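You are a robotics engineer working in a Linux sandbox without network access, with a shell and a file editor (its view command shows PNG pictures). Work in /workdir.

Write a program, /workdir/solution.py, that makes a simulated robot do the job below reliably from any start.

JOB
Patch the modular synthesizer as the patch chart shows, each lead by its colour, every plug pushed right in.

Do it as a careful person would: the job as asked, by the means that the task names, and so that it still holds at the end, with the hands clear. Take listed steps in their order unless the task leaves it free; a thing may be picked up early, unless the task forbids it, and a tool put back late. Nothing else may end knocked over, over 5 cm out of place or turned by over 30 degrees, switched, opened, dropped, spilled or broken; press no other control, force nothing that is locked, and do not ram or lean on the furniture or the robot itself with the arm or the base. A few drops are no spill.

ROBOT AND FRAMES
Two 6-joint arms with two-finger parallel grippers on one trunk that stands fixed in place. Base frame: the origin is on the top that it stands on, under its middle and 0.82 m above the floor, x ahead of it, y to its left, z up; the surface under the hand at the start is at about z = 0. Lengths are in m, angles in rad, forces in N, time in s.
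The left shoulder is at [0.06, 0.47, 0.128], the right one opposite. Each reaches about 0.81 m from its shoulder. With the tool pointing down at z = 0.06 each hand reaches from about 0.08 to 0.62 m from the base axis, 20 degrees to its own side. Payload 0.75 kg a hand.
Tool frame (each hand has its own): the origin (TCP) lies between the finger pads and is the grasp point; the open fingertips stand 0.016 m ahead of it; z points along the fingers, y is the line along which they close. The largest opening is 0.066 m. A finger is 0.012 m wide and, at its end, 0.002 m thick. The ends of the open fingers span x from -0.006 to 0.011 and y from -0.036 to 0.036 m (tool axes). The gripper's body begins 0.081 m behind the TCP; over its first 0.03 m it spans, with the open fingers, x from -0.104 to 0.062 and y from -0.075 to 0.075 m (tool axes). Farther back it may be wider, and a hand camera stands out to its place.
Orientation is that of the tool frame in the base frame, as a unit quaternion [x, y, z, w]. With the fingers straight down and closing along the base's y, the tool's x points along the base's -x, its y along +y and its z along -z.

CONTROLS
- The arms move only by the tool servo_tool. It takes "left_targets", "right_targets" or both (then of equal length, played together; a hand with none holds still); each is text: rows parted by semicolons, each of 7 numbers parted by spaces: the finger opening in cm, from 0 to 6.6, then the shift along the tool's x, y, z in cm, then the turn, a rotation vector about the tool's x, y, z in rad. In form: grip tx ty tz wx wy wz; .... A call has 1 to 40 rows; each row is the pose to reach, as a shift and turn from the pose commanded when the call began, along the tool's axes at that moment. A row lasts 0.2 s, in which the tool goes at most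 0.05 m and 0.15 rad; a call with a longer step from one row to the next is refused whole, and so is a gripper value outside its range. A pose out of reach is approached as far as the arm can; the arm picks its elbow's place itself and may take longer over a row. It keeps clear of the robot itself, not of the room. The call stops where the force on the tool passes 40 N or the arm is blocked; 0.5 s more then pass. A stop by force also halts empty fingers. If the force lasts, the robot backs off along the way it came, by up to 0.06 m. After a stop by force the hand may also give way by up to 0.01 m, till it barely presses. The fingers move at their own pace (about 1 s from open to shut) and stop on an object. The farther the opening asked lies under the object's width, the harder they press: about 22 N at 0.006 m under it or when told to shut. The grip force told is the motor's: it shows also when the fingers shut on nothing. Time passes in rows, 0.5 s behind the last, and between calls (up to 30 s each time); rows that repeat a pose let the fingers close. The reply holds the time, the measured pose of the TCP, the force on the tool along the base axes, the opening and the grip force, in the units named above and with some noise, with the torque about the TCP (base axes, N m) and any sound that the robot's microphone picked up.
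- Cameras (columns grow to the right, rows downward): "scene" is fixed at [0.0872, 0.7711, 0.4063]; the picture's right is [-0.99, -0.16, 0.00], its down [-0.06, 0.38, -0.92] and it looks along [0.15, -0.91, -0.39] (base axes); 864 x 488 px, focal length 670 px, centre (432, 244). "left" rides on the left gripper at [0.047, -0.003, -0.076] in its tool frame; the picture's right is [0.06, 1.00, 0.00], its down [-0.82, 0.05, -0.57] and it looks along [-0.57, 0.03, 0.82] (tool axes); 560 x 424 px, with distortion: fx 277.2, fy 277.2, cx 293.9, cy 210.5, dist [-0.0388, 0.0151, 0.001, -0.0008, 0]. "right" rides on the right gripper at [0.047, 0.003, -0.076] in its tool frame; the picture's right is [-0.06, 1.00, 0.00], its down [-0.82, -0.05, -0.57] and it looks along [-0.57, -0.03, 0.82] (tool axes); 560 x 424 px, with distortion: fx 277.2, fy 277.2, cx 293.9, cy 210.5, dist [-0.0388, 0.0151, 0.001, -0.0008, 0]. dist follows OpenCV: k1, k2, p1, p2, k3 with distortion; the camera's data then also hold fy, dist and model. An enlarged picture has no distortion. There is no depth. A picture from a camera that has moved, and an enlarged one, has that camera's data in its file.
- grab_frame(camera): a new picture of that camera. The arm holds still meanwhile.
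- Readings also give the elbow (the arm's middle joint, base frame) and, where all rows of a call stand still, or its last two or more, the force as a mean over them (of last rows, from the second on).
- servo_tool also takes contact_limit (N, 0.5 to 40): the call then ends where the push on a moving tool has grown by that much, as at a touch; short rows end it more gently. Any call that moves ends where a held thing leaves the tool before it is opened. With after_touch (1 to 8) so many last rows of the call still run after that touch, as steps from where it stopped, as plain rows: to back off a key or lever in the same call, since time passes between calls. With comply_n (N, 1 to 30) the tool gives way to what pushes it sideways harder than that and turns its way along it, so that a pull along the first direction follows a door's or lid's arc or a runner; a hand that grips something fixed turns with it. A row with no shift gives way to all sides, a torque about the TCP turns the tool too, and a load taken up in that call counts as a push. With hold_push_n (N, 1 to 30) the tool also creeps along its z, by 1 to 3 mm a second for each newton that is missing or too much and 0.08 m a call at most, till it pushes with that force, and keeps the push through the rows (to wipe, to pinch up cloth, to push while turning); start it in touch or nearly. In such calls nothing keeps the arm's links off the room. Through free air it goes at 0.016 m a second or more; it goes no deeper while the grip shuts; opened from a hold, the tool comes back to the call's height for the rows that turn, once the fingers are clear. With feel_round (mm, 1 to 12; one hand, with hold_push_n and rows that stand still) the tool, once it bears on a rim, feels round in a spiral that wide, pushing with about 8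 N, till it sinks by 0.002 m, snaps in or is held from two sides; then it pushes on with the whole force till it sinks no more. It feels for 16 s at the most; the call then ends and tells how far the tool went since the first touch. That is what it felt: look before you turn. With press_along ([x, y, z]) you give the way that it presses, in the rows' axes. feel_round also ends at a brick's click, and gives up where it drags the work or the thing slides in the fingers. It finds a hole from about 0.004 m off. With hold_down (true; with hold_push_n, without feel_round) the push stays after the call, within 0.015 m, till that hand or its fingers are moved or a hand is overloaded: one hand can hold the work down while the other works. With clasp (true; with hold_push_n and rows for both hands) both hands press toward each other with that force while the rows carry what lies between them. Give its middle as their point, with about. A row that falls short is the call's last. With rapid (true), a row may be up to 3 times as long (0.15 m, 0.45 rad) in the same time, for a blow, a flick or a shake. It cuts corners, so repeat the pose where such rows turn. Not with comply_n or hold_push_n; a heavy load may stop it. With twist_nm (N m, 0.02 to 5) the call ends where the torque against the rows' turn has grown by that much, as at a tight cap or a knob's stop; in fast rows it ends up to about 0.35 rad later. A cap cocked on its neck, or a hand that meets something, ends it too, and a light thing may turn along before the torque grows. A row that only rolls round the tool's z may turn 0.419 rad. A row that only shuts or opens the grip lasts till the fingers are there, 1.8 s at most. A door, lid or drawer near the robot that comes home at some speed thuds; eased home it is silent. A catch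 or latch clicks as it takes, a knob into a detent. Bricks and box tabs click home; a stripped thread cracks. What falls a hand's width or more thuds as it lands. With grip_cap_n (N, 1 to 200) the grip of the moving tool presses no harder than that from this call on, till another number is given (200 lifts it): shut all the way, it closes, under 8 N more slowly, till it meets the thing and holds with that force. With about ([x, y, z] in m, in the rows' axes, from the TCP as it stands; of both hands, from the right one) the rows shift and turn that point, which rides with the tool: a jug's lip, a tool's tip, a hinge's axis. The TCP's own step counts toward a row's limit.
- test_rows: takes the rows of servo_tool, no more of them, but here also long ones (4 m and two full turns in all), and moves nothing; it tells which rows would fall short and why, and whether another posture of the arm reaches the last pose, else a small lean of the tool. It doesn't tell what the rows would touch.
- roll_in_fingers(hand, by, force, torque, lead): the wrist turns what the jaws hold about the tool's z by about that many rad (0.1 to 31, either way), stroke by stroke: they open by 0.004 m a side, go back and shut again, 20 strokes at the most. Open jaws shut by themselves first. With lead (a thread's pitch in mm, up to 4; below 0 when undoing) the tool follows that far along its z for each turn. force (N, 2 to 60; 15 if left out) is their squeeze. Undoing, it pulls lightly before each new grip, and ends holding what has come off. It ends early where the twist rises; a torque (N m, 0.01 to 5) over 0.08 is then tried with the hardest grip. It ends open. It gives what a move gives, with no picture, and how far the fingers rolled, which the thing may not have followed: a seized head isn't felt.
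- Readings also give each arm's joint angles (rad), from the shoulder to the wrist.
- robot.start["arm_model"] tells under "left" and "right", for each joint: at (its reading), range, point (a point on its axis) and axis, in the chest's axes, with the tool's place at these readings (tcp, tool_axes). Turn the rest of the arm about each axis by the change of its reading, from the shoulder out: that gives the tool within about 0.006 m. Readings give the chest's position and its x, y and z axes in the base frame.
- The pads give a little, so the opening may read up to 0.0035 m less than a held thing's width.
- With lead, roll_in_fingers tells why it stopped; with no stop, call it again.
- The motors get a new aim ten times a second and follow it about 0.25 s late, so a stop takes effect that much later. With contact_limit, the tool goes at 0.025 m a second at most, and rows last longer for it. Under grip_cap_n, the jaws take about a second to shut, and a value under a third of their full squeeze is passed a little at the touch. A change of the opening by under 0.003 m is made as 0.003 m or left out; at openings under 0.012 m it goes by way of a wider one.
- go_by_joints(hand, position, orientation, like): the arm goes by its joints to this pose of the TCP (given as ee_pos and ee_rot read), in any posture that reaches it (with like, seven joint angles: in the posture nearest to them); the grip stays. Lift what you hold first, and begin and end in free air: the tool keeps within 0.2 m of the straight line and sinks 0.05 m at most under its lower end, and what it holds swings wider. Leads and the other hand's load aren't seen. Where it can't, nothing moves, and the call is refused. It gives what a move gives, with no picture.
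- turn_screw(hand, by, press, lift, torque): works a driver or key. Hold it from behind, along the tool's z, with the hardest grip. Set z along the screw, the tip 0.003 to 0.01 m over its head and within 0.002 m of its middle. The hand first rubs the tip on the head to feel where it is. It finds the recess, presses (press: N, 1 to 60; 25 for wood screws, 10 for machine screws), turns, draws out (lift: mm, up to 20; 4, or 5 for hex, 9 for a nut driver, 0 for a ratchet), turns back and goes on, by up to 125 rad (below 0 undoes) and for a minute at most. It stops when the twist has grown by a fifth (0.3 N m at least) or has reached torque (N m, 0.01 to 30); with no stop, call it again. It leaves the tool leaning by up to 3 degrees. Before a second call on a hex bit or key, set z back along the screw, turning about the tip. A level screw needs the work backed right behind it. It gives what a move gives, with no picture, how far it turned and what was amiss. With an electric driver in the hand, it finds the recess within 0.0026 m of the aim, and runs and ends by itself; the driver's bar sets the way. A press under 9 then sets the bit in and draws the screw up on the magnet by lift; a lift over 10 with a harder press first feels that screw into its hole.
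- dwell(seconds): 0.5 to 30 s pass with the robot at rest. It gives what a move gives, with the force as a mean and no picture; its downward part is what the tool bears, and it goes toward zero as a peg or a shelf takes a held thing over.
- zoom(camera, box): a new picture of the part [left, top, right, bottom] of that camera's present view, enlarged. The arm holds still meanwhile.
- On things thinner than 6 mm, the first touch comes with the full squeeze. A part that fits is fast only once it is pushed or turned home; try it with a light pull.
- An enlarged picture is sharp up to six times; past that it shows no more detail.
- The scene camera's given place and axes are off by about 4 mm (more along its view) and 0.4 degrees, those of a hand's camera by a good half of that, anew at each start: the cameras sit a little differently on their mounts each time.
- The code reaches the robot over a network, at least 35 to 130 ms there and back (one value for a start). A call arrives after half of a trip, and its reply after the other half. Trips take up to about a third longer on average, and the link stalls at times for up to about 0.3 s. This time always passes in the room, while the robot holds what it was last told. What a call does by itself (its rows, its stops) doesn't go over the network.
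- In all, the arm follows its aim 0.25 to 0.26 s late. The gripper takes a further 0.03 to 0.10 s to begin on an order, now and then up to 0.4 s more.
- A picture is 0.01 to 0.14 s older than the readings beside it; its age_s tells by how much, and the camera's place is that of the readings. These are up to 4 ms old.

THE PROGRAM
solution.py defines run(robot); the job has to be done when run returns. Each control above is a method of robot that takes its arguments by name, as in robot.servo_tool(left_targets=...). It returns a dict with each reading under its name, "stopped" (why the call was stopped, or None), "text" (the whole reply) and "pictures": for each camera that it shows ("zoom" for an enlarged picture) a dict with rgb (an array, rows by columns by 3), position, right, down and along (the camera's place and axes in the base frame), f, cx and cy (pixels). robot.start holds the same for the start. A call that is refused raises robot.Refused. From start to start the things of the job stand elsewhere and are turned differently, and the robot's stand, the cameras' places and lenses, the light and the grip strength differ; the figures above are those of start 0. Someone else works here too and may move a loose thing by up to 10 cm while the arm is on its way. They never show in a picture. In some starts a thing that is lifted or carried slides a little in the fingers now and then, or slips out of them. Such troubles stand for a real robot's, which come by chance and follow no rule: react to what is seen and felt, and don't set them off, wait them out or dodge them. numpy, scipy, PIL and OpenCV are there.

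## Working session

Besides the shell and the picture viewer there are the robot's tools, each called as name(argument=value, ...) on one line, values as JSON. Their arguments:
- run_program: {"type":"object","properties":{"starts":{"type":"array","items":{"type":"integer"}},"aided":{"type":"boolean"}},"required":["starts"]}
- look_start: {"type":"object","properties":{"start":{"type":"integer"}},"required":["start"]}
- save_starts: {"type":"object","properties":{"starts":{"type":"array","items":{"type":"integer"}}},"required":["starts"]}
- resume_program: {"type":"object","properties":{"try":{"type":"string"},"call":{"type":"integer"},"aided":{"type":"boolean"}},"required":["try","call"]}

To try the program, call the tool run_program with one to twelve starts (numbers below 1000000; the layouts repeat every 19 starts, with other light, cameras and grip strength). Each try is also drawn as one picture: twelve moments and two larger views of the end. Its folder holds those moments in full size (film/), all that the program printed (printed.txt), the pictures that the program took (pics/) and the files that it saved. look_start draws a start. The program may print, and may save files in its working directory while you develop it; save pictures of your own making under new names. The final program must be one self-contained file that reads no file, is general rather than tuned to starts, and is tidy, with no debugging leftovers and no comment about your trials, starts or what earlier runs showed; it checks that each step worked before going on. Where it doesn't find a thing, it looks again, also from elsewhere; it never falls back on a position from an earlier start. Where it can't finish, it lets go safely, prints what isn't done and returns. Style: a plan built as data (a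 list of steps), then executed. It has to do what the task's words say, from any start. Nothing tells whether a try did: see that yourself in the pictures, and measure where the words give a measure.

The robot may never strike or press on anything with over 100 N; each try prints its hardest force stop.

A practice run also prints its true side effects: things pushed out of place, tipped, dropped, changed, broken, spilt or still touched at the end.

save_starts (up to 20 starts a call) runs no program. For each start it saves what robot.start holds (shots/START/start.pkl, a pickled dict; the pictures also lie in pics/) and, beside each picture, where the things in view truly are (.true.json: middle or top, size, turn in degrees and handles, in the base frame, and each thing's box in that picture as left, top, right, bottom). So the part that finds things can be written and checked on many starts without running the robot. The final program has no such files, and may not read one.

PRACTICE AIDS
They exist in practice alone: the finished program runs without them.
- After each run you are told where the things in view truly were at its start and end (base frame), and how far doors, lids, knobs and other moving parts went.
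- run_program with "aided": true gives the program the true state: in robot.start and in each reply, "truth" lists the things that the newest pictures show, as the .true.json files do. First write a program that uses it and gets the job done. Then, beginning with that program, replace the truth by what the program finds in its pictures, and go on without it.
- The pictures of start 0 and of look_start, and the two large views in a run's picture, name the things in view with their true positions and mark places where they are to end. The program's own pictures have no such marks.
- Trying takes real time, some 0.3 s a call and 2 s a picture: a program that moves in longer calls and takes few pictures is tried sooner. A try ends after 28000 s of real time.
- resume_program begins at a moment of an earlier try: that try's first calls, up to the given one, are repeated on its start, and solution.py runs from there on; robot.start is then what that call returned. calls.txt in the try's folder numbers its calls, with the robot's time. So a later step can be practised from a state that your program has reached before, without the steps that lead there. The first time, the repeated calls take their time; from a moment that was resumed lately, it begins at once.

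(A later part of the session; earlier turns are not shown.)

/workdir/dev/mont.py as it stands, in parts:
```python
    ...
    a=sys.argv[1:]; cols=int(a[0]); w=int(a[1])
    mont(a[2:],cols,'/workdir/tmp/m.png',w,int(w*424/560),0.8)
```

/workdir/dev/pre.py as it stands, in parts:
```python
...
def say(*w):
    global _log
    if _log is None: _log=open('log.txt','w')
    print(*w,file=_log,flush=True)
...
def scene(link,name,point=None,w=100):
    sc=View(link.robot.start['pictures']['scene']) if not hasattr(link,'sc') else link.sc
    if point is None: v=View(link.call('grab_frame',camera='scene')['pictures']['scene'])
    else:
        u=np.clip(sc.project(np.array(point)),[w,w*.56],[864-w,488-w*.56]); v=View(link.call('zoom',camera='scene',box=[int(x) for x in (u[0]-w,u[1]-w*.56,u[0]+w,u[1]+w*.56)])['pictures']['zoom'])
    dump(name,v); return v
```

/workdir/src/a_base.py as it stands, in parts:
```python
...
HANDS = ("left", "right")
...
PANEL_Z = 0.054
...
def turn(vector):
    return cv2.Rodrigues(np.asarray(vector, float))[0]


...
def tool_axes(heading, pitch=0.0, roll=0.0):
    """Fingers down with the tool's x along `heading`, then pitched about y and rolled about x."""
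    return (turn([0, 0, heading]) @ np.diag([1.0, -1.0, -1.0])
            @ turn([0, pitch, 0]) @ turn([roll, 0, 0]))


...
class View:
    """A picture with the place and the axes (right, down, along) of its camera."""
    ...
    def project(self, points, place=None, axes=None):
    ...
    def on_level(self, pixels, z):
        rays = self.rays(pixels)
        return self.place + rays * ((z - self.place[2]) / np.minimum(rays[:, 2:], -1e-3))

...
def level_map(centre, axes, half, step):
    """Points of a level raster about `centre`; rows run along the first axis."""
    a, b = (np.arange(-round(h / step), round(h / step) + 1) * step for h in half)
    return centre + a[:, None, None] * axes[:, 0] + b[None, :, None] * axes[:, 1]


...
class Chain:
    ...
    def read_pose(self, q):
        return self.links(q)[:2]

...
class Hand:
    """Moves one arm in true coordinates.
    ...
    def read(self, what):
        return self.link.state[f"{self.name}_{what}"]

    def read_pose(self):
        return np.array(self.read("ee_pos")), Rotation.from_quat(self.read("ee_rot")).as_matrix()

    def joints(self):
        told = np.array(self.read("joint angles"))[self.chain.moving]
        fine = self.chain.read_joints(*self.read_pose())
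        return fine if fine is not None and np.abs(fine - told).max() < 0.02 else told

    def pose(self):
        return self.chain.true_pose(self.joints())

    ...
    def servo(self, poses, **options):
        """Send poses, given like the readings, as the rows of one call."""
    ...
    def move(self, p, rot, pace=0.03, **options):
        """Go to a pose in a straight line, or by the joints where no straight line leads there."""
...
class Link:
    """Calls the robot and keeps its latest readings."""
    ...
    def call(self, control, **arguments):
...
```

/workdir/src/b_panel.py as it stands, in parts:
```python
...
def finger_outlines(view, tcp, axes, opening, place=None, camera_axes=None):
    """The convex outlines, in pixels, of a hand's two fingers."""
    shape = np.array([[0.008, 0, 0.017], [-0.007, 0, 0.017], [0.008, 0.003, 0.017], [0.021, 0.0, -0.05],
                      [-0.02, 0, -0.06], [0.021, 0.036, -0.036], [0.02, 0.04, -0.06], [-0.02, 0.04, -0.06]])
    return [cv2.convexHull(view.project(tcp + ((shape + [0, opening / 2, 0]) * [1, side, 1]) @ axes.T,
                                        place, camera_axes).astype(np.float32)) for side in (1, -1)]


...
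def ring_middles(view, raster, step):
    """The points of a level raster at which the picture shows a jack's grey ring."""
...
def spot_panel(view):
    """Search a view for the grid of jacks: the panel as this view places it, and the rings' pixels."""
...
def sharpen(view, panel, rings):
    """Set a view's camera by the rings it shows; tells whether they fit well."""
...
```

```bash
cd /workdir; cat src/b_panel.py; cat dev/pre.py; cat dev/e5.py; ls runs/007_start0
```

```text
# ---------------------------------------------------------------- the panel

def finger_outlines(view, tcp, axes, opening, place=None, camera_axes=None):
    """The convex outlines, in pixels, of a hand's two fingers."""
    shape = np.array([[0.008, 0, 0.017], [-0.007, 0, 0.017], [0.008, 0.003, 0.017], [0.021, 0.0, -0.05],
                      [-0.02, 0, -0.06], [0.021, 0.036, -0.036], [0.02, 0.04, -0.06], [-0.02, 0.04, -0.06]])
    return [cv2.convexHull(view.project(tcp + ((shape + [0, opening / 2, 0]) * [1, side, 1]) @ axes.T,
                                        place, camera_axes).astype(np.float32)) for side in (1, -1)]


def behind_fingers(outlines, pixels, margin=0.0):
    return np.array([any(cv2.pointPolygonTest(o, (float(u), float(v)), True) > -margin for o in outlines)
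                     for u, v in pixels])


def find_grid(points, is_basis):
    """Number points that form a grid of six columns and three rows: {(column, row): index}.

    `is_basis` tells whether two steps may be those to the next column and the next row.  The
    points found must span the whole grid, so that their numbering is beyond doubt.
    """
    best = {}
    for i, seed in enumerate(points):
        if i in best.values():
            continue
        near = np.argsort(norm(points - seed))[1:9]
        for j, k in itertools.permutations(near, 2):
            if not is_basis(points[j] - seed, points[k] - seed):
                continue
            found = grow_grid(points, {(0, 0): i, (1, 0): j, (0, 1): k})
            for c0, r0 in itertools.product(range(-5, 1), range(-2, 1)):
                window = {(c - c0, r - r0): n for (c, r), n in found.items() if (c - c0, r - r0) in JACKS}
                rows = np.bincount([r for _, r in window], minlength=3)
                if len(window) > len(best) and rows.min() >= 2 and len({c for c, _ in window}) == 6:
                    best = window
    return best


def grow_grid(points, found):
    while True:
        nodes, places = np.array(list(found), float), points[list(found.values())]
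        mapping = None
        if len(found) >= 8 and np.sum(np.unique(nodes[:, 1], return_counts=True)[1] >= 3) >= 2:
            mapping = cv2.findHomography(nodes, places)[0]
        if mapping is None:
            mapping = np.vstack([np.linalg.lstsq(np.c_[nodes, np.ones(len(nodes))], places, rcond=None)[0].T, [0, 0, 1]])
        count = len(found)
        for node in {(c + a, r + b) for c, r in found for a in (-1, 0, 1) for b in (-1, 0, 1)} - set(found):
            here, below = cv2.perspectiveTransform(np.array([[node, (node[0], node[1] + 1)]], float), mapping)[0]
            n = int(np.argmin(norm(points - here)))
            if norm(points[n] - here) < 0.14 * norm(below - here) and n not in found.values():
                found[node] = n
        if len(found) == count or len(found) > 30:
            return found


def ring_middles(view, raster, step):
    """The points of a level raster at which the picture shows a jack's grey ring."""
    grey = cv2.GaussianBlur(view.sample(view.grey(), raster), (0, 0), 0.0005 / step)

    def shifted(radius, angle):
        shift = np.c_[np.eye(2), radius / step * np.array([np.cos(angle), np.sin(angle)])]
        return cv2.warpAffine(grey, shift, grey.shape[::-1])

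    contrasts = []
    for angle in np.arange(16) * np.pi / 8:
        outside = shifted(1.27 * RING_RADIUS, angle)
        contrasts.append((outside - shifted(0.73 * RING_RADIUS, angle)) / (outside + 20))
    score = np.sort(contrasts, 0)[:3].mean(0)
    return raster[(score == ndimage.maximum_filter(score, int(0.012 / step))) & (score > 0.08)]


def measure_ring(view, grey, middle, reach=0.0018):
    """The pixel of the middle of the ring that lies near `middle`; None if no ring is seen there."""
    angles = np.arange(32) * np.pi / 16
    ways = np.c_[np.cos(angles), np.sin(angles), np.zeros(32)]
    basis = np.c_[ways[:, :2], np.ones(32)]
    for reach in (reach, 0.0016, 0.0014):
        radii = RING_RADIUS + np.linspace(-reach, reach, 37)
        profile = view.sample(grey, middle + radii[None, :, None] * ways[:, None])
        rise = np.maximum(np.gradient(ndimage.gaussian_filter1d(profile, 2, axis=1), axis=1), 0) ** 2
        edge = (rise * radii).sum(1) / (rise.sum(1) + 1e-9)
        ratio = profile[:, -5:].mean(1) / (profile[:, :5].mean(1) + 1)
        plausible = (ratio > 1.1) & (ratio < 2.6)
        if plausible.sum() < 14:
            return None
        fit, weight = np.array([0, 0, RING_RADIUS]), plausible.astype(float)
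        for scale in (0.0006, 0.0003, 0.00015, 0.00015):
            fit = np.linalg.lstsq(basis * weight[:, None], edge * weight, rcond=None)[0]
            weight = plausible / (1 + ((edge - basis @ fit) / scale) ** 2)
        middle = middle + [fit[0], fit[1], 0.0]
    if (weight > 0.4).sum() < 16 or abs(fit[2] - RING_RADIUS) > 0.0005:
        return None
    return view.project(middle)


def resect(view, points, pixels, spread):
    """Set a view's camera so that it shows `points` at `pixels`; returns the misses in pixels."""
    place, axes = view.place, view.axes
    spread, x, weight = np.repeat(spread, 3), np.zeros(6), np.ones(len(points))

    def misses(x):
        return view.project(points, place + x[:3], turn(x[3:]) @ axes) - pixels

    for scale in (3.0, 1.0, 0.4, 0.4):
        x, info = gauss_newton(lambda x: np.r_[(misses(x) * weight[:, None]).ravel() / 0.1, x / spread],
                               x, np.full(6, 1e-6), 2)
        weight = 1 / np.sqrt(1 + (norm(misses(x)) / (scale * view.focal[0] / 280)) ** 2)
    view.place, view.axes = place + x[:3], turn(x[3:]) @ axes
    view.info = info - np.diag(spread ** -2.0)
    return norm(misses(x))


class Panel:
    """Where the synthesizer stands."""

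    def __init__(self, x, y, yaw):
        self.stand = np.array([x, y, yaw])
        self.centre, self.axes = np.array([x, y, PANEL_Z]), turn([0, 0, yaw])

    def world(self, local):
        return self.centre + local @ self.axes.T

    def local(self, points):
        return (points - self.centre) @ self.axes

    def jack(self, key):
        return self.world(JACKS[key])

    def rings(self, view, reach=0.0018):
        """The jacks whose rings a view shows about where they should be, with their pixels."""
        grey = view.grey()
        seen = {key: measure_ring(view, grey, self.jack(key), reach) for key in JACKS
                if view.shows(view.project(self.jack(key)), 3)}
        return {key: pixel for key, pixel in seen.items() if pixel is not None}

    def fix_view(self, view, rings, spread):
        return resect(view, np.array([self.jack(k) for k in rings]), np.array(list(rings.values())), spread)


def spot_panel(view):
    """Search a view for the grid of jacks: the panel as this view places it, and the rings' pixels."""
    step = 0.0009
    middle = view.on_level(view.size * [0.5, 0.3], PANEL_Z)[0]
    places = ring_middles(view, level_map(middle, np.eye(3), (0.22, 0.32), step), step)

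    def is_basis(a, b):
        return (0.037 < norm(a) < 0.061 and 0.58 < norm(b) / norm(a) < 0.85 and unit(a)[1] < -0.7
                and unit(b)[0] < -0.7 and abs(unit(a) @ unit(b)) < 0.3)

    found = find_grid(places[:, :2], is_basis) if len(places) >= 9 else {}
    if len(found) < 9:
        return None, {}
    local, places = np.array([JACKS[key] for key in found]), places[list(found.values())]
    a, b = local - local.mean(0), places - places.mean(0)
    yaw = np.arctan2(np.cross(a, b)[:, 2].sum(), (a * b).sum())
    panel = Panel(*(places.mean(0) - turn([0, 0, yaw]) @ local.mean(0))[:2], yaw)
    return panel, dict(zip(found, view.project(places)))


def sharpen(view, panel, rings):
    """Set a view's camera by the rings it shows; tells whether they fit well."""
    for _ in range(2):
        panel.fix_view(view, rings, (0.1, 0.3))
        rings = panel.rings(view)
        if len(rings) < 9:
            return False
    return np.median(panel.fix_view(view, rings, (0.1, 0.3))) < 0.25


class Calibration:
    """Fits the errors of both arms and the panel's place to all sightings of the panel."""
    NOISE = np.array([0.0003] * 3 + [0.0008] * 3)

    def __init__(self, hands):
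        self.hands, self.sightings, self.panel, self.info = hands, [], None, None

    def add(self, view):
        panel, rings = spot_panel(view)
        if panel is None or not sharpen(view, self.panel or panel, rings):
            return False
        self.panel = self.panel or panel
        to_panel = np.kron(np.eye(2), self.panel.axes)
        doubt = np.linalg.inv(to_panel.T @ view.info @ to_panel) + np.diag(self.NOISE ** 2)
        self.sightings.append((view, self.panel.local(view.place), self.panel.axes.T @ view.axes,
                               np.linalg.cholesky(np.linalg.inv(doubt)).T))
        self.solve()
        return True

    def misses(self, x, sightings):
        panel, errors = Panel(*x[-3:]), dict(zip(HANDS, np.split(x[:-3], 2)))
        out = []
        for view, place, axes, weight in sightings:
            p, rot = view.hand.chain.true_camera(view.joints, view.told_place, view.told_axes, errors[view.hand.name])
            out.append(weight @ np.r_[panel.local(p) - place, turn_of(panel.axes.T @ rot @ axes.T)])
        return np.array(out)

    def solve(self):
        x = np.concatenate([self.hands[h].chain.errors for h in HANDS] + [self.panel.stand])
        spread = np.tile(Chain.SPREAD, 2)
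        x, self.info = gauss_newton(lambda x: np.r_[self.misses(x, self.sightings).ravel(), x[:-3] / spread],
                                    x, np.full(len(x), 1e-5), 2)
        for name, errors in zip(HANDS, np.split(x[:-3], 2)):
            self.hands[name].chain.errors = errors
        self.panel = Panel(*x[-3:])
        self.worst = norm(self.misses(x, self.sightings))

    def viewpoints(self, hand, count):
        """Varied poses from which a hand sees the whole grid, each telling the most that is new."""
        rng, options = np.random.default_rng(0), []
        side = np.sign(hand.chain.shoulder[1])
        for _ in range(2500):
            rot = tool_axes(np.pi + side * rng.uniform(-1.3, 1.9), rng.uniform(-0.7, 0.7), rng.uniform(-0.6, 0.6))
            aim = self.panel.world(GRID.mean(0) + rng.uniform(-0.03, 0.03, 3) * [1, 1, 0])
            p = aim - rot @ unit([-0.2, 0, 1]) * rng.uniform(0.19, 0.36) - rot @ hand.mount[0]
            q = hand.chain.true_joints(p, rot)
            if hand.chain.room(q) < 0.12 or p[2] < 0.16 or not 0.14 < p[0] < self.panel.centre[0] + 0.07:
                continue
            if abs(q[3]) > 1.7 or side * (hand.chain.links(q)[2][4][1] + 0.15 * side) < 0:
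                continue
            camera = hand.camera_at(p, rot)
            pixels = hand.lens.project(self.panel.world(GRID), *camera)
            hidden = behind_fingers(finger_outlines(hand.lens, p, rot, 0.066, *camera), pixels, 8)
            if np.sum(hand.lens.shows(pixels, 15) & ~hidden) >= 17 and len(options) < 80:
                options.append((q, self.sensitivity(hand, q)))
        info, chosen = np.diag(Chain.SPREAD ** -2.0), []
        while options and len(chosen) < count:
            gains = [np.linalg.slogdet(info + jac.T @ jac)[1] for _, jac in options]
            q, jac = options.pop(int(np.argmax(gains)))
            info += jac.T @ jac
            chosen.append(q)
        return sorted(chosen, key=lambda q: q[5])

    def sensitivity(self, hand, q):
        p, rot = hand.chain.read_pose(q)
        told = p + rot @ hand.mount[0], rot @ hand.mount[1]
        moved = [hand.chain.true_camera(q, *told, 1e-4 * d) for d in np.eye(len(Chain.SPREAD))]
        return np.array([np.r_[a - told[0], turn_of(b @ told[1].T)] / self.NOISE for a, b in moved]).T / 1e-4


import pickle, sys, time, os
np.set_printoptions(precision=4, suppress=True, linewidth=170)
_log=None
def say(*w):
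    global _log
    if _log is None: _log=open('log.txt','w')
    print(*w,file=_log,flush=True)
def dump(name,view):
    d={k:v for k,v in view.__dict__.items() if k!='hand'}; d['handname']=view.hand.name if hasattr(view,'hand') else 'scene'
    if hasattr(view,'hand'): d['errors']=view.hand.chain.errors.copy()
    pickle.dump(d,open(name+'.pkl','wb')); cv2.imwrite(name+'.png',view.rgb[:,:,::-1])
def undump(name):
    v=View.__new__(View); v.__dict__.update(pickle.load(open(name,'rb'))); return v
def scene(link,name,point=None,w=100):
    sc=View(link.robot.start['pictures']['scene']) if not hasattr(link,'sc') else link.sc
    if point is None: v=View(link.call('grab_frame',camera='scene')['pictures']['scene'])
    else:
        u=np.clip(sc.project(np.array(point)),[w,w*.56],[864-w,488-w*.56]); v=View(link.call('zoom',camera='scene',box=[int(x) for x in (u[0]-w,u[1]-w*.56,u[0]+w,u[1]+w*.56)])['pictures']['zoom'])
    dump(name,v); return v
def park(hand):
    side=np.sign(hand.chain.shoulder[1])
    hand.move(np.array([.3,side*.42,.25]),tool_axes(np.pi))
def run(robot):
    link=Link(robot); hands={h:Hand(link,h) for h in HANDS}; cal=Calibration(hands)
    L,R=hands['left'],hands['right']
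    park(L)
    for h in ('right','left'):
        hand=hands[h]; side=np.sign(hand.chain.shoulder[1])
        t=time.time()
        if cal.panel is None:
            hand.move(np.array([.33,-.1,.27]),tool_axes(np.pi,.25)); v=hand.look(); dump('first',v); say(cal.add(v),cal.panel.stand)
        qs=cal.viewpoints(hand,8); say('viewpoints',len(qs),time.time()-t)
        for i,q in enumerate(qs):
            p,rot=hand.chain.true_pose(q); hand.move(p,rot); err=hand.pose()[0]-p; v=hand.look(); hand.place_view(v); dump(f'{h}{i}',v)
            t=time.time(); ok=cal.add(v); say(h,i,np.round(q,1),'moveerr',np.round(err*1000,1),ok,cal.panel.stand,np.round(cal.worst.max(),1),round(time.time()-t,1))
        say(np.round(hand.chain.errors*1000,1)); say(np.round(hand.lead.T*1000,1))
        if h=='right': park(hand)
    pickle.dump(({h:hands[h].chain.errors for h in HANDS},cal.panel.stand),open('cal.pkl','wb'))
    # chart and plug close-ups
    L.move(np.array([cal.panel.centre[0]+.03,cal.panel.centre[1]+.04,.25]),tool_axes(np.pi,-.7)); dump('chart0',L.look())
    L.move(np.array([cal.panel.centre[0]+.0,cal.panel.centre[1]+.1,.2]),tool_axes(np.pi,-1.0)); dump('chart1',L.look())
    P=cal.panel.world(np.array([-.008,.2045,.013-PANEL_Z])); yaw=cal.panel.stand[2]
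    for i,(hd,pitch,roll,dz) in enumerate([(-np.pi/2,0,0,.05),(-np.pi/2,.4,0,.05),(-np.pi/2-.8,0,0,.05),(np.pi,0,0,.06),(np.pi,.3,0,.06)]):
        rot=tool_axes(hd+yaw,pitch,roll); p=P-rot@[.012,0,dz]
        L.move(p+[0,0,.02],rot); L.move(p,rot); e0=L.pose()[0]-p; say('miss',np.round(e0*1000,1),np.round(1000*L.settle(p,rot,.0004),2))
        dump(f'plug{i}',L.look(P,.07)); dump(f'plugraw{i}',L.look())
    p=cal.panel.jack((1,1))+[0,0,.07]; L.move(p+[0,.08,.05],tool_axes(np.pi)); L.move(p,tool_axes(np.pi)); dump('jz',L.look(cal.panel.jack((1,1)),.14)); dump('jraw',L.look())
    L.set_grip(0.0); p,rot=L.pose(); dump('tipz',L.look(p+rot@[0,0,.016],.04)); dump('tipraw',L.look())
calls.txt
film
film.png
first.pkl
first.png
pics
printed.txt
solution.py
```

View /workdir/runs/007_start0/first.png

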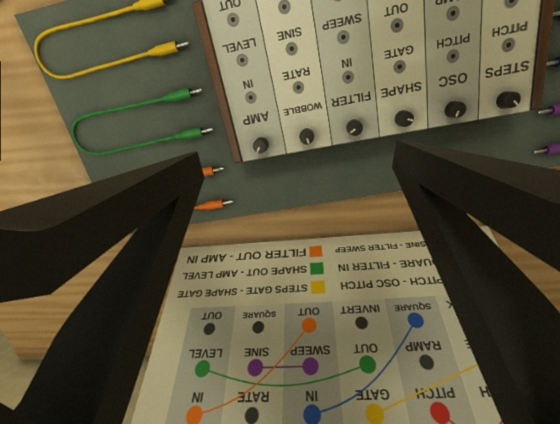

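```bash
cd /workdir; sed -i 's/hand.move(np.array(\[.33,-.1,.27\]),tool_axes(np.pi,.25))/hand.move(np.array([.24,-.1,.26]),tool_axes(np.pi,.25))/' dev/e5.py; cat src/a_base.py src/b_panel.py dev/pre.py dev/e5.py > solution.py; cat > /tmp/t.py <<'E'
exec(open('/workdir/src/a_base.py').read()); exec(open('/workdir/src/b_panel.py').read()); exec(open('/workdir/dev/pre.py').read())
import glob
for f in sorted(glob.glob('/workdir/runs/005_start0/right*.pkl'))[:36:3]:
    pic,rd=pickle.load(open(f,'rb')); v=View(pic); t=time.time()
    panel,rings=spot_panel(v)
    print(f[-11:],len(rings),None if panel is None else (panel.stand,sharpen(v,panel,rings)),round(time.time()-t,2))
E
python3 /tmp/t.py
```

```text
right00.pkl 0 None 0.15
right03.pkl 11 (array([ 0.2644, -0.0279,  0.1478]), np.True_) 0.13
right06.pkl 0 None 0.1
right09.pkl 0 None 0.1
right12.pkl 15 (array([ 0.2645, -0.0247,  0.1288]), np.True_) 0.15
right15.pkl 0 None 0.1
right18.pkl 0 None 0.1
right21.pkl 0 None 0.11
right24.pkl 0 None 0.13
right27.pkl 16 (array([ 0.27  , -0.0232,  0.1346]), np.True_) 0.15
right30.pkl 0 None 0.1
right33.pkl 0 None 0.11
```

```bash
cd /workdir; cat > /tmp/t.py <<'E'
exec(open('/workdir/src/a_base.py').read()); exec(open('/workdir/src/b_panel.py').read()); exec(open('/workdir/dev/pre.py').read())
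import glob
ims=[]
for f in sorted(glob.glob('/workdir/runs/005_start0/right*.pkl'))[:36:3]:
    pic,rd=pickle.load(open(f,'rb')); v=View(pic); t=time.time()
    step=.0009
    middle = v.on_level(v.size * [0.5, 0.3], PANEL_Z)[0]
    places = ring_middles(v, level_map(middle, np.eye(3), (0.22, 0.32), step), step)
    im=v.rgb[:,:,::-1].copy()
    for u in v.project(places): cv2.circle(im,tuple(int(x) for x in u),6,(0,0,255),1)
    p=np.array(rd['right_ee_pos']); rot=Rotation.from_quat(rd['right_ee_rot']).as_matrix()
    for o in finger_outlines(v,p,rot,rd['right_width']): cv2.polylines(im,[o.astype(int)],True,(0,255,0),1)
    panel,rings=spot_panel(v)
    cv2.putText(im,f'{len(places)} {len(rings)}',(10,410),0,1,(255,255,255),2)
    ims.append(im)
cv2.imwrite('/workdir/tmp/m.png',np.vstack([np.hstack(ims[i:i+3]) for i in range(0,9,3)]))
E
python3 /tmp/t.py
```

```text
(no output)
```

View /workdir/tmp/m.png

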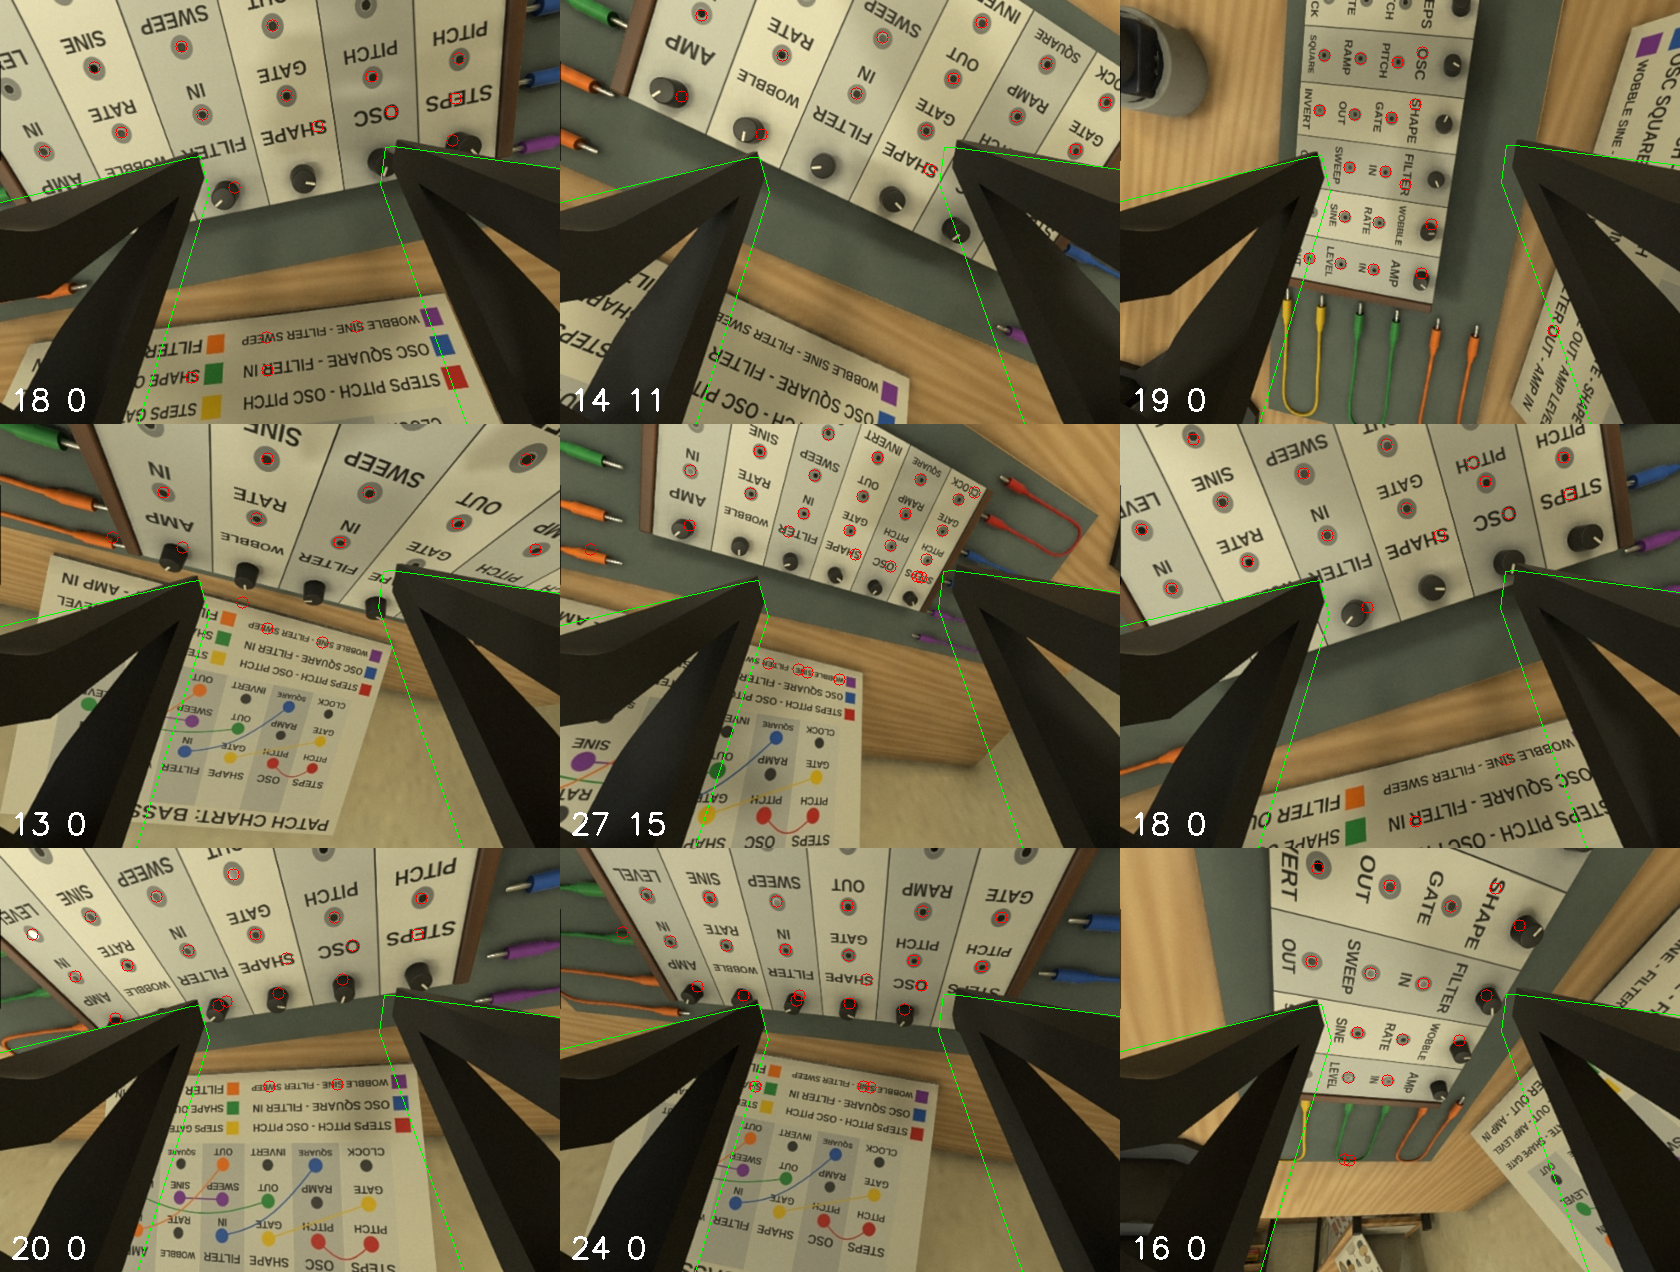

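run_program(starts=[0], aided=true)

```text
start 0: the program ran to its end; ended at 160 s after 125 calls; force stops 3, the hardest at 52 N; side effects: none; picture: runs/008_start0/film.png
truly, at the start (base frame, m): red patch lead middle [0.176, 0.257, 0.01]; red plug middle [0.161, 0.162, 0.013], turned 98.0 degrees; red plug middle [0.205, 0.165, 0.013], turned 59.0 degrees; yellow patch lead middle [0.219, -0.338, 0.01]; yellow plug middle [0.19, -0.246, 0.013], turned 110.0 degrees; blue patch lead middle [0.268, 0.264, 0.01]; blue plug middle [0.253, 0.168, 0.013], turned 153.0 degrees; blue plug middle [0.297, 0.172, 0.013], turned 52.0 degrees; green patch lead middle [0.311, -0.332, 0.01]; green plug middle [0.282, -0.24, 0.013], turned 100.0 degrees; green plug middle [0.326, -0.236, 0.013], turned 106.0 degrees; purple patch lead middle [0.36, 0.27, 0.01]; purple plug middle [0.345, 0.175, 0.013], turned 101.0 degrees; purple plug middle [0.388, 0.178, 0.013], turned 143.0 degrees; orange patch lead middle [0.402, -0.325, 0.01]; orange plug middle [0.374, -0.233, 0.013], turned 110.0 degrees
truly, at the end (base frame, m): red patch lead middle [0.176, 0.257, 0.01]; red plug middle [0.161, 0.162, 0.013], turned 78.0 degrees; red plug middle [0.205, 0.165, 0.013], turned 33.0 degrees; yellow patch lead middle [0.221, -0.345, 0.01]; yellow plug middle [0.187, -0.247, 0.013], turned 10.0 degrees; yellow plug middle [0.232, -0.259, 0.013], turned 20.0 degrees; blue patch lead middle [0.268, 0.263, 0.01]; blue plug middle [0.253, 0.168, 0.013], turned 152.0 degrees; blue plug middle [0.297, 0.172, 0.013], turned 26.0 degrees; green patch lead middle [0.314, -0.351, 0.01]; green plug middle [0.277, -0.259, 0.013], turned 176.0 degrees; green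 plug middle [0.321, -0.259, 0.013], turned -176.0 degrees; purple patch lead middle [0.36, 0.27, 0.01]; purple plug middle [0.345, 0.175, 0.013], turned 56.0 degrees; purple plug middle [0.388, 0.178, 0.013], turned 70.0 degrees; orange patch lead middle [0.402, -0.325, 0.01]
```

```bash
cd /workdir/runs/008_start0; cat log.txt; cat printed.txt | tail -5; grep -n -i "stop" calls.txt | cut -c1-250 | head
```

```text
True [ 0.2679 -0.0336  0.1177]
viewpoints 8 2.3921051025390625
right 0 [ 0.4 -0.4  2.1  0.8  1.3 -0.7] moveerr [-1.1 -1.   3.8] True [ 0.2732 -0.0387  0.0538] 0.6 0.2
right 1 [ 0.8 -0.6  2.2  0.5  0.9 -0.4] moveerr [ 0.2 -0.8  1.7] True [ 0.2743 -0.0391  0.0597] 0.8 0.2
right 2 [ 0.8  0.1  1.2  0.3  1.8 -0.3] moveerr [ 0.8  0.8 -2.9] True [ 0.2741 -0.0389  0.0596] 1.0 0.2
right 3 [0.9 0.7 0.8 0.6 1.9 0.6] moveerr [-1.4  0.8 -0.7] True [ 0.2743 -0.0389  0.0608] 1.1 0.2
right 4 [ 0.5 -0.5  2.   0.7  1.3  1.1] moveerr [0.7 0.1 1.4] True [ 0.2743 -0.0389  0.0608] 1.1 0.3
right 5 [ 1.6 -0.3  2.1 -0.6  0.9  1.1] moveerr [ 28.7 -28.5  26.5] True [ 0.2744 -0.039   0.0614] 1.1 0.3
right 6 [ 1.6  0.5  1.1 -0.5  1.7  1.6] moveerr [ 77.8 -39.5  -1.6] False [ 0.2744 -0.039   0.0614] 1.1 0.1
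right 7 [ 1.6  0.4  1.2 -0.5  1.7  1.8] moveerr [ 69.2 -40.7   1.4] False [ 0.2744 -0.039   0.0614] 1.1 0.1
[  0.  -10.6  -1.5 -34.6  17.9  65.1   0.   -0.   -0.2  -3.1  10.5  -3.7  -1.6   4.7  -2.7   0.1   0.4]
[[ 27.8 -57.5  59.  -42.8 -50.8 -24.8]
 [  3.2  18.3  11.2   6.4   7.8   0.9]]
viewpoints 8 0.9402997493743896
left 0 [ 0.8  0.1  1.7  0.6  1.2 -0.3] moveerr [-0.3 -1.  -5.7] True [ 0.2772 -0.0384  0.0563] 1.1 0.3
left 1 [0.9 0.5 0.7 0.4 1.9 0.3] moveerr [ 1.2  0.7 -1.1] True [ 0.2762 -0.037   0.0584] 1.1 0.3
left 2 [ 0.6 -0.   1.7  0.8  1.4  1.1] moveerr [-0.  -1.8  0.3] True [ 0.2773 -0.0368  0.0557] 1.1 0.4
left 3 [ 1.5  0.5  1.  -0.5  1.5  1.4] moveerr [28.1 45.1 14.1] True [ 0.2767 -0.0371  0.0573] 1.2 0.4
left 4 [ 0.9 -0.2  1.9  0.5  0.9  1.6] moveerr [24.3 47.4 -5.5] False [ 0.2767 -0.0371  0.0573] 1.2 0.2
left 5 [ 1.6  0.8  0.6 -0.6  1.8  1.7] moveerr [43.6 70.4  3. ] True [ 0.2765 -0.0371  0.0577] 1.2 0.4
left 6 [0.8 0.8 0.5 0.7 2.  1.7] moveerr [   4.8  110.5 -126.4] False [ 0.2765 -0.0371  0.0577] 1.2 0.1
left 7 [ 1.6 -0.1  2.1 -0.9  0.8  2.1] moveerr [ 176.4  126.8 -108.4] False [ 0.2765 -0.0371  0.0577] 1.2 0.1
[ 41.3  12.1  -8.3 -83.8 -45.5 -31.9  -0.5  -2.7  -1.9   5.4  -8.9   0.4   1.2   0.9  -0.4   2.8  -0. ]
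[[ 35.1 162.6 -83.  -55.1  -8.   24.9]
 [  0.8  30.4  11.2   1.7   8.    4.8]]
miss [ 110.2 -182.8   95.3] [  88.61 -209.76  124.61]
miss [  94.9 -251.6  163.6] [  93.71 -260.11  185.28]
miss [  81.5 -257.3  207.4] [  83.95 -259.86  214.18]
miss [  82.7 -250.6   80.9] [  82.16 -252.79   39.58]
miss [  53.6 -269.7   25.4] [-142.12   84.04  301.64]
```

View /workdir/runs/008_start0/film.png

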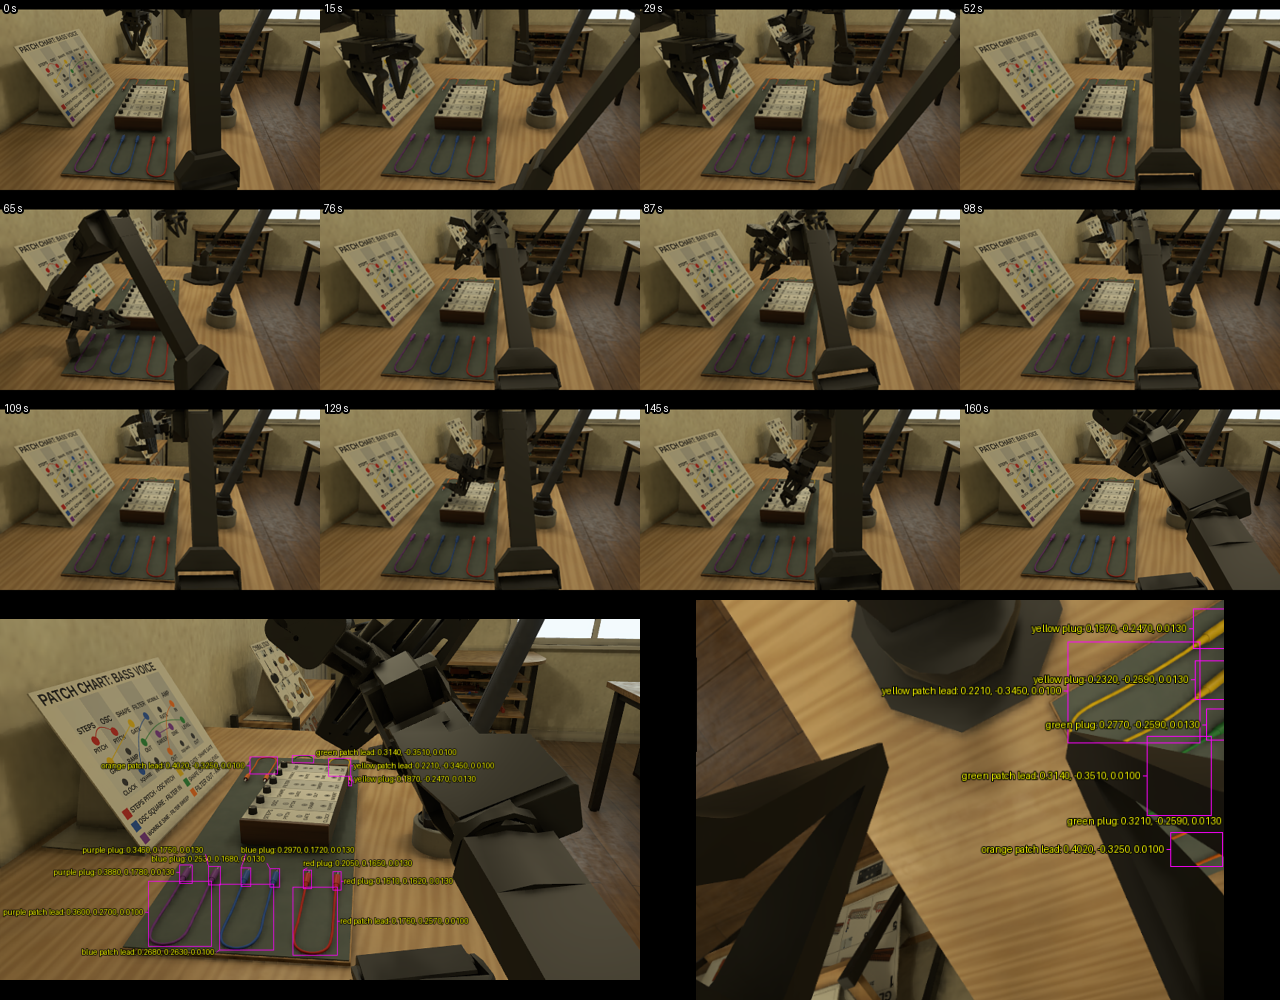

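```bash
cd /workdir/runs/008_start0; sed -n 14,34p calls.txt | cut -c1-220; cat /workdir/dev/e1.py | head -60; cat /workdir/runs/003_start0/printed.txt | cut -c1-600 | head -30
```

```text
14 25.3 s servo_tool
15 25.4 s grab_frame
16 28.9 s servo_tool
17 29.0 s grab_frame
18 31.4 s servo_tool
19 31.5 s grab_frame
20 36.2 s servo_tool
21 40.6 s servo_tool
22 40.7 s grab_frame
23 43.9 s servo_tool
24 44.0 s grab_frame
25 48.8 s servo_tool
26 48.9 s grab_frame
27 51.9 s servo_tool
28 52.0 s grab_frame
29 56.0 s servo_tool
30 56.1 s grab_frame
31 59.3 s servo_tool
32 59.4 s grab_frame
33 63.0 s servo_tool
34 63.2 s grab_frame
def run(robot):
    b=Bot(robot)
    import os; print(os.getcwd(), os.listdir('.'), [a for a in dir(robot) if not a.startswith('__')])
    print(robot.start['truth'][:2])
    o=b.go('right',[0.25,-0.33,0.25],DOWN)
    print(o['text']); print(o.keys(), o['pictures'].keys())
    o=b.go('left',[0.27,0.0,0.2],DOWN@Ry(np.radians(30)),it=3)
    p,o=b.pic('left','over')
    print(o['text']); print(o.keys()); print([t for t in o['truth'] if 'synth' in t['name']])
    p,o=b.pic('left','over_z',[100,0,500,300])
    print(o['text']); print({k:v for k,v in p.items() if k!='rgb'})
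    p,o=b.pic('left','over_z2',[250,100,330,160])
    print({k:v for k,v in p.items() if k!='rgb'})
    o=b.go('left',[0.205,0.165,0.06],Rz(np.radians(94))@DOWN,it=3)
    p,o=b.pic('left','plug')
    u=project(p,[0.205,0.165,0.013]); print(u)
    p,o=b.pic('left','plug_z',[u[0]-70,max(0,u[1]-70),u[0]+70,max(0,u[1]-70)+140])
    b.pic('scene','sc')
    u=project(robot.start['pictures']['scene'],[0.205,0.165,0.013])
    b.pic('scene','sc_z',[u[0]-100,u[1]-80,u[0]+100,u[1]+33])
/workdir/runs/003_start0 ['.link', 'solution.py', 'printed.txt', 'pics'] ['Refused', '_answer', '_n', 'start']
[{'name': 'red patch lead', 'centre': [0.176, 0.257, 0.01], 'corners': [[0.158, 0.315, 0.01], [0.159, 0.183, 0.013], [0.203, 0.186, 0.013], [0.189, 0.314, 0.01]], 'top_z': 0.013}, {'name': 'red plug', 'centre': [0.161, 0.162, 0.013], 'size': [0.01, 0.01, 0.047], 'yaw': 98.0, 'tilt': 90, 'foot_top_z': [0.008, 0.018]}]
right go [ 0.25 -0.33  0.25] err mm [ 2.3  2.  -1. ] deg [0.1146 0.     0.3438] F [3.1, 3.6, 2.4] w 0.066 stop None dt 0.8 t 2.2
t: 2.2
left_ee_pos: [0.2645, 0.1189, 0.2892]
left_ee_rot: [0.001, 1.0, 0.004, -0.003]
left_contact_force: [-2.2, 2.4, -3.0]
left_moment: [-0.14, -0.06, -0.04]
left_width: 0.066
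left_grasp_force: 0.2
left_joint angles: [1.044, 0.204, 0.0, 1.098, 0.0, 1.85, 1.042]
left_elbow: [0.1198, 0.367, 0.4099]
right_ee_pos: [0.2523, -0.328, 0.249]
right_ee_rot: [-0.003, 1.0, 0.001, 0.0]
right_contact_force: [3.1, 3.6, 2.4]
right_moment: [0.06, -0.16, -0.02]
right_width: 0.066
right_grasp_force: 0.0
right_joint angles: [0.634, -0.394, 0.0, 1.895, 0.003, 1.641, 0.628]
right_elbow: [0.011, -0.5059, 0.428]
right joints allow a turn about the tool's z of: [2.443, -3.665]
chest position: [-0.0, 0.0001, 0.128]
chest axes: [[1.0, 0.0, 0.0], [0.0, 1.0, 0.0], [0.0, 0.0, 1.0]]
dict_keys(['stopped', 'text', 't', 'left_ee_pos', 'left_ee_rot', 'left_contact_force', 'left_moment', 'left_width', 'left_grasp_force', 'left_joint angles', 'left_elbow', 'right_ee_pos', 'right_ee_rot', 'right_contact_force', 'right_moment', 'right_width', 'right_grasp_force', 'right_joint angles', 'right_elbow', "right joints allow a turn about the tool's z of", 'chest position', 'chest axes', 'truth', 'pictures']) dict_keys([])
left go [0.27 0.   0.2 ] err mm [-0.7 11.4 12.3] deg [-0.7747 -3.6501  0.2076] F [-1.6, 1.2, -0.5] w 0.066 stop None dt 0.6 t 3.8
left go [0.27 0.   0.2 ] err mm [-1.5 10.8  5.7] deg [-0.0513 -2.5942  0.2509] F [1.6, -2.3, 2.2] w 0.066 stop None dt 0.3 t 4.6
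left go [0.27 0.   0.2 ] err mm [-1.8 10.   5.7] deg [-0.3025 -1.9831  0.1997] F [-5.4, 5.7, -2.4] w 0.066 stop None dt 0.4 t 5.5
pic over (424, 560, 3) f 277.2 293.9 210.5 dt 0.7
taken
dict_keys(['stopped', 'text', 'taken', 'truth', 'pictures'])
```

```bash
cd /workdir; cat > dev/e6.py <<'E'
def extra(r):
    return [l for l in r['text'].split('\n') if not any(l.startswith(k) for k in ('t:','left_','right_','chest','left joints','right joints'))], r.get('stopped'), [k for k in r if not k.startswith(('left_','right_','chest'))]
def run(robot):
    link=Link(robot); hands={h:Hand(link,h) for h in HANDS}
    L,R=hands['left'],hands['right']
    R.move(np.array([.3,-.42,.25]),tool_axes(np.pi))
    L.move(np.array([.26,0.05,.25]),tool_axes(np.pi))
    p0,r0=L.command
    rows='; '.join(f'6.6 {2*i} 0 0 0 0 0' for i in range(1,14))
    r=robot.test_rows(left_targets=rows); say(r['text']); say(r.keys())
    r=L.servo([(p0+[-.02*i,0,0],r0) for i in range(1,14)]); say(extra(r),L.read_pose()[0],L.command[0],L.joints())
    r=link.call('servo_tool',left_targets='6.6 0 0 0 0 0 0;6.6 0 0 0 0 0 0'); say(extra(r),L.read_pose()[0])
    r=link.call('servo_tool',left_targets='6.6 -4 0 0 0 0 0;6.6 -8 0 0 0 0 0'); say(extra(r),L.read_pose()[0])
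    L.command=L.read_pose()
    L.move(np.array([.3,0.2,.25]),tool_axes(np.pi))
    # two hands
    L.grip=0.0; R.grip=0.012
    A=tool_axes(np.pi/2); pa=np.array([.3,-.05,.2])
    R.move(pa,A); say('R',R.pose()[0])
    for dep,roll in ((0.3,0),(0.3,np.pi/2),(0.6,0)):
        B=tool_axes(-np.pi/2,np.pi/2-dep)@turn([0,0,roll]); say('B z',B[:,2],'x',B[:,0])
        pb=pa+[0,.12,-.011]
        L.move(pb,B); say('L',L.pose()[0]-pb,L.joints())
        p0,r0=L.command
        rows='; '.join('0 '+' '.join(f'{x:.3f}' for x in 100*r0.T@np.array([0,-.01*i,0]))+' 0 0 0' for i in range(1,13))
        r=robot.test_rows(left_targets=rows); say(r['text'])
        r=L.servo([(p0+[0,-.01*i,0],r0) for i in range(1,9)]); say(extra(r),L.read_pose()[0]-R.read_pose()[0])
        scene(link,f'two{dep}_{roll:.0f}',pa,200)
        L.command=L.read_pose()
        L.move(pb,B)
E
cat src/a_base.py src/b_panel.py dev/pre.py dev/e6.py > solution.py
```

```text
(no output)
```

run_program(starts=[0], aided=true)

```text
start 0: the program ran to its end; ended at 42 s after 24 calls; force stops 0; side effects: none; picture: runs/009_start0/film.png
truly, at the start (base frame, m): red patch lead middle [0.176, 0.257, 0.01]; red plug middle [0.161, 0.162, 0.013], turned 98.0 degrees; red plug middle [0.205, 0.165, 0.013], turned 59.0 degrees; yellow patch lead middle [0.219, -0.338, 0.01]; yellow plug middle [0.19, -0.246, 0.013], turned 110.0 degrees; blue patch lead middle [0.268, 0.264, 0.01]; blue plug middle [0.253, 0.168, 0.013], turned 153.0 degrees; blue plug middle [0.297, 0.172, 0.013], turned 52.0 degrees; green patch lead middle [0.311, -0.332, 0.01]; green plug middle [0.282, -0.24, 0.013], turned 100.0 degrees; green plug middle [0.326, -0.236, 0.013], turned 106.0 degrees; purple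 patch lead middle [0.36, 0.27, 0.01]; purple plug middle [0.345, 0.175, 0.013], turned 101.0 degrees; purple plug middle [0.388, 0.178, 0.013], turned 143.0 degrees; orange patch lead middle [0.402, -0.325, 0.01]; orange plug middle [0.374, -0.233, 0.013], turned 110.0 degrees
truly, at the end (base frame, m): red patch lead middle [0.176, 0.257, 0.01]; red plug middle [0.161, 0.162, 0.013], turned 98.0 degrees; red plug middle [0.205, 0.165, 0.013], turned 59.0 degrees; yellow patch lead middle [0.219, -0.338, 0.01]; yellow plug middle [0.19, -0.246, 0.013], turned 110.0 degrees; blue patch lead middle [0.268, 0.264, 0.01]; blue plug middle [0.253, 0.168, 0.013], turned 153.0 degrees; blue plug middle [0.297, 0.172, 0.013], turned 52.0 degrees; green patch lead middle [0.311, -0.332, 0.01]; green plug middle [0.282, -0.24, 0.013], turned 100.0 degrees; green plug middle [0.326, -0.236, 0.013], turned 106.0 degrees; purple patch lead middle [0.36, 0.27, 0.01]; purple plug middle [0.345, 0.175, 0.013], turned 101.0 degrees; purple plug middle [0.388, 0.178, 0.013], turned 143.0 degrees; orange patch lead middle [0.402, -0.325, 0.01]; orange plug middle [0.374, -0.233, 0.013], turned 110.0 degrees
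```

```bash
cd /workdir/runs; cat $(ls -d 0* | tail -1)/log.txt
```

```text
left hand would fall short: row 6, 7, 8, 9, 10, 11, 12, 13 (row 6: the arm would meet the robot's body; short by 0.02 m and 0.0 rad; no clear posture reaches the last pose from here)
dict_keys(['stopped', 'text', 'left hand would fall short', 'truth', 'pictures'])
(["left hand out of reach, approached as far as the arm can: row 6 (row 6: the arm would meet the robot's body; short by 0.02 m and 0.0 rad)"], None, ['stopped', 'text', 't', 'left hand out of reach, approached as far as the arm can', "left joints allow a turn about the tool's z of", 'truth', 'pictures']) [0.163  0.0433 0.2336] [0.0016 0.0462 0.2432] [ 1.3374  0.3095  1.1358 -0.0071  1.7297  1.3396]
([], None, ['stopped', 'text', 't', "left joints allow a turn about the tool's z of", 'truth', 'pictures']) [0.1629 0.0434 0.2336]
([], None, ['stopped', 'text', 't', "left joints allow a turn about the tool's z of", 'truth', 'pictures']) [0.2384 0.0464 0.2454]
R [ 0.2999 -0.0483  0.1934]
B z [ 0.     -0.9553 -0.2955] x [ 0.     -0.2955  0.9553]
L [ 0.0011  0.0003 -0.0001] [0.7102 0.0609 2.1409 1.7482 0.8356 0.9864]
every row is in reach
([], None, ['stopped', 'text', 't', "left joints allow a turn about the tool's z of", 'truth', 'pictures']) [-0.0032  0.0423  0.0032]
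B z [ 0.     -0.9553 -0.2955] x [-1. -0.  0.]
L [ 0.0004 -0.0031 -0.0019] [ 0.7206  0.0675  2.1346  1.7477  0.8243 -0.5787]
every row is in reach
([], None, ['stopped', 'text', 't', "left joints allow a turn about the tool's z of", 'truth', 'pictures']) [ 0.0009  0.0362 -0.0067]
B z [ 0.     -0.8253 -0.5646] x [ 0.     -0.5646  0.8253]
L [ 0.0012  0.0005 -0.0004] [0.7736 0.0138 1.9891 1.1396 0.703  1.5829]
every row is in reach
([], None, ['stopped', 'text', 't', "left joints allow a turn about the tool's z of", 'truth', 'pictures']) [-0.0005  0.0389  0.0097]
```

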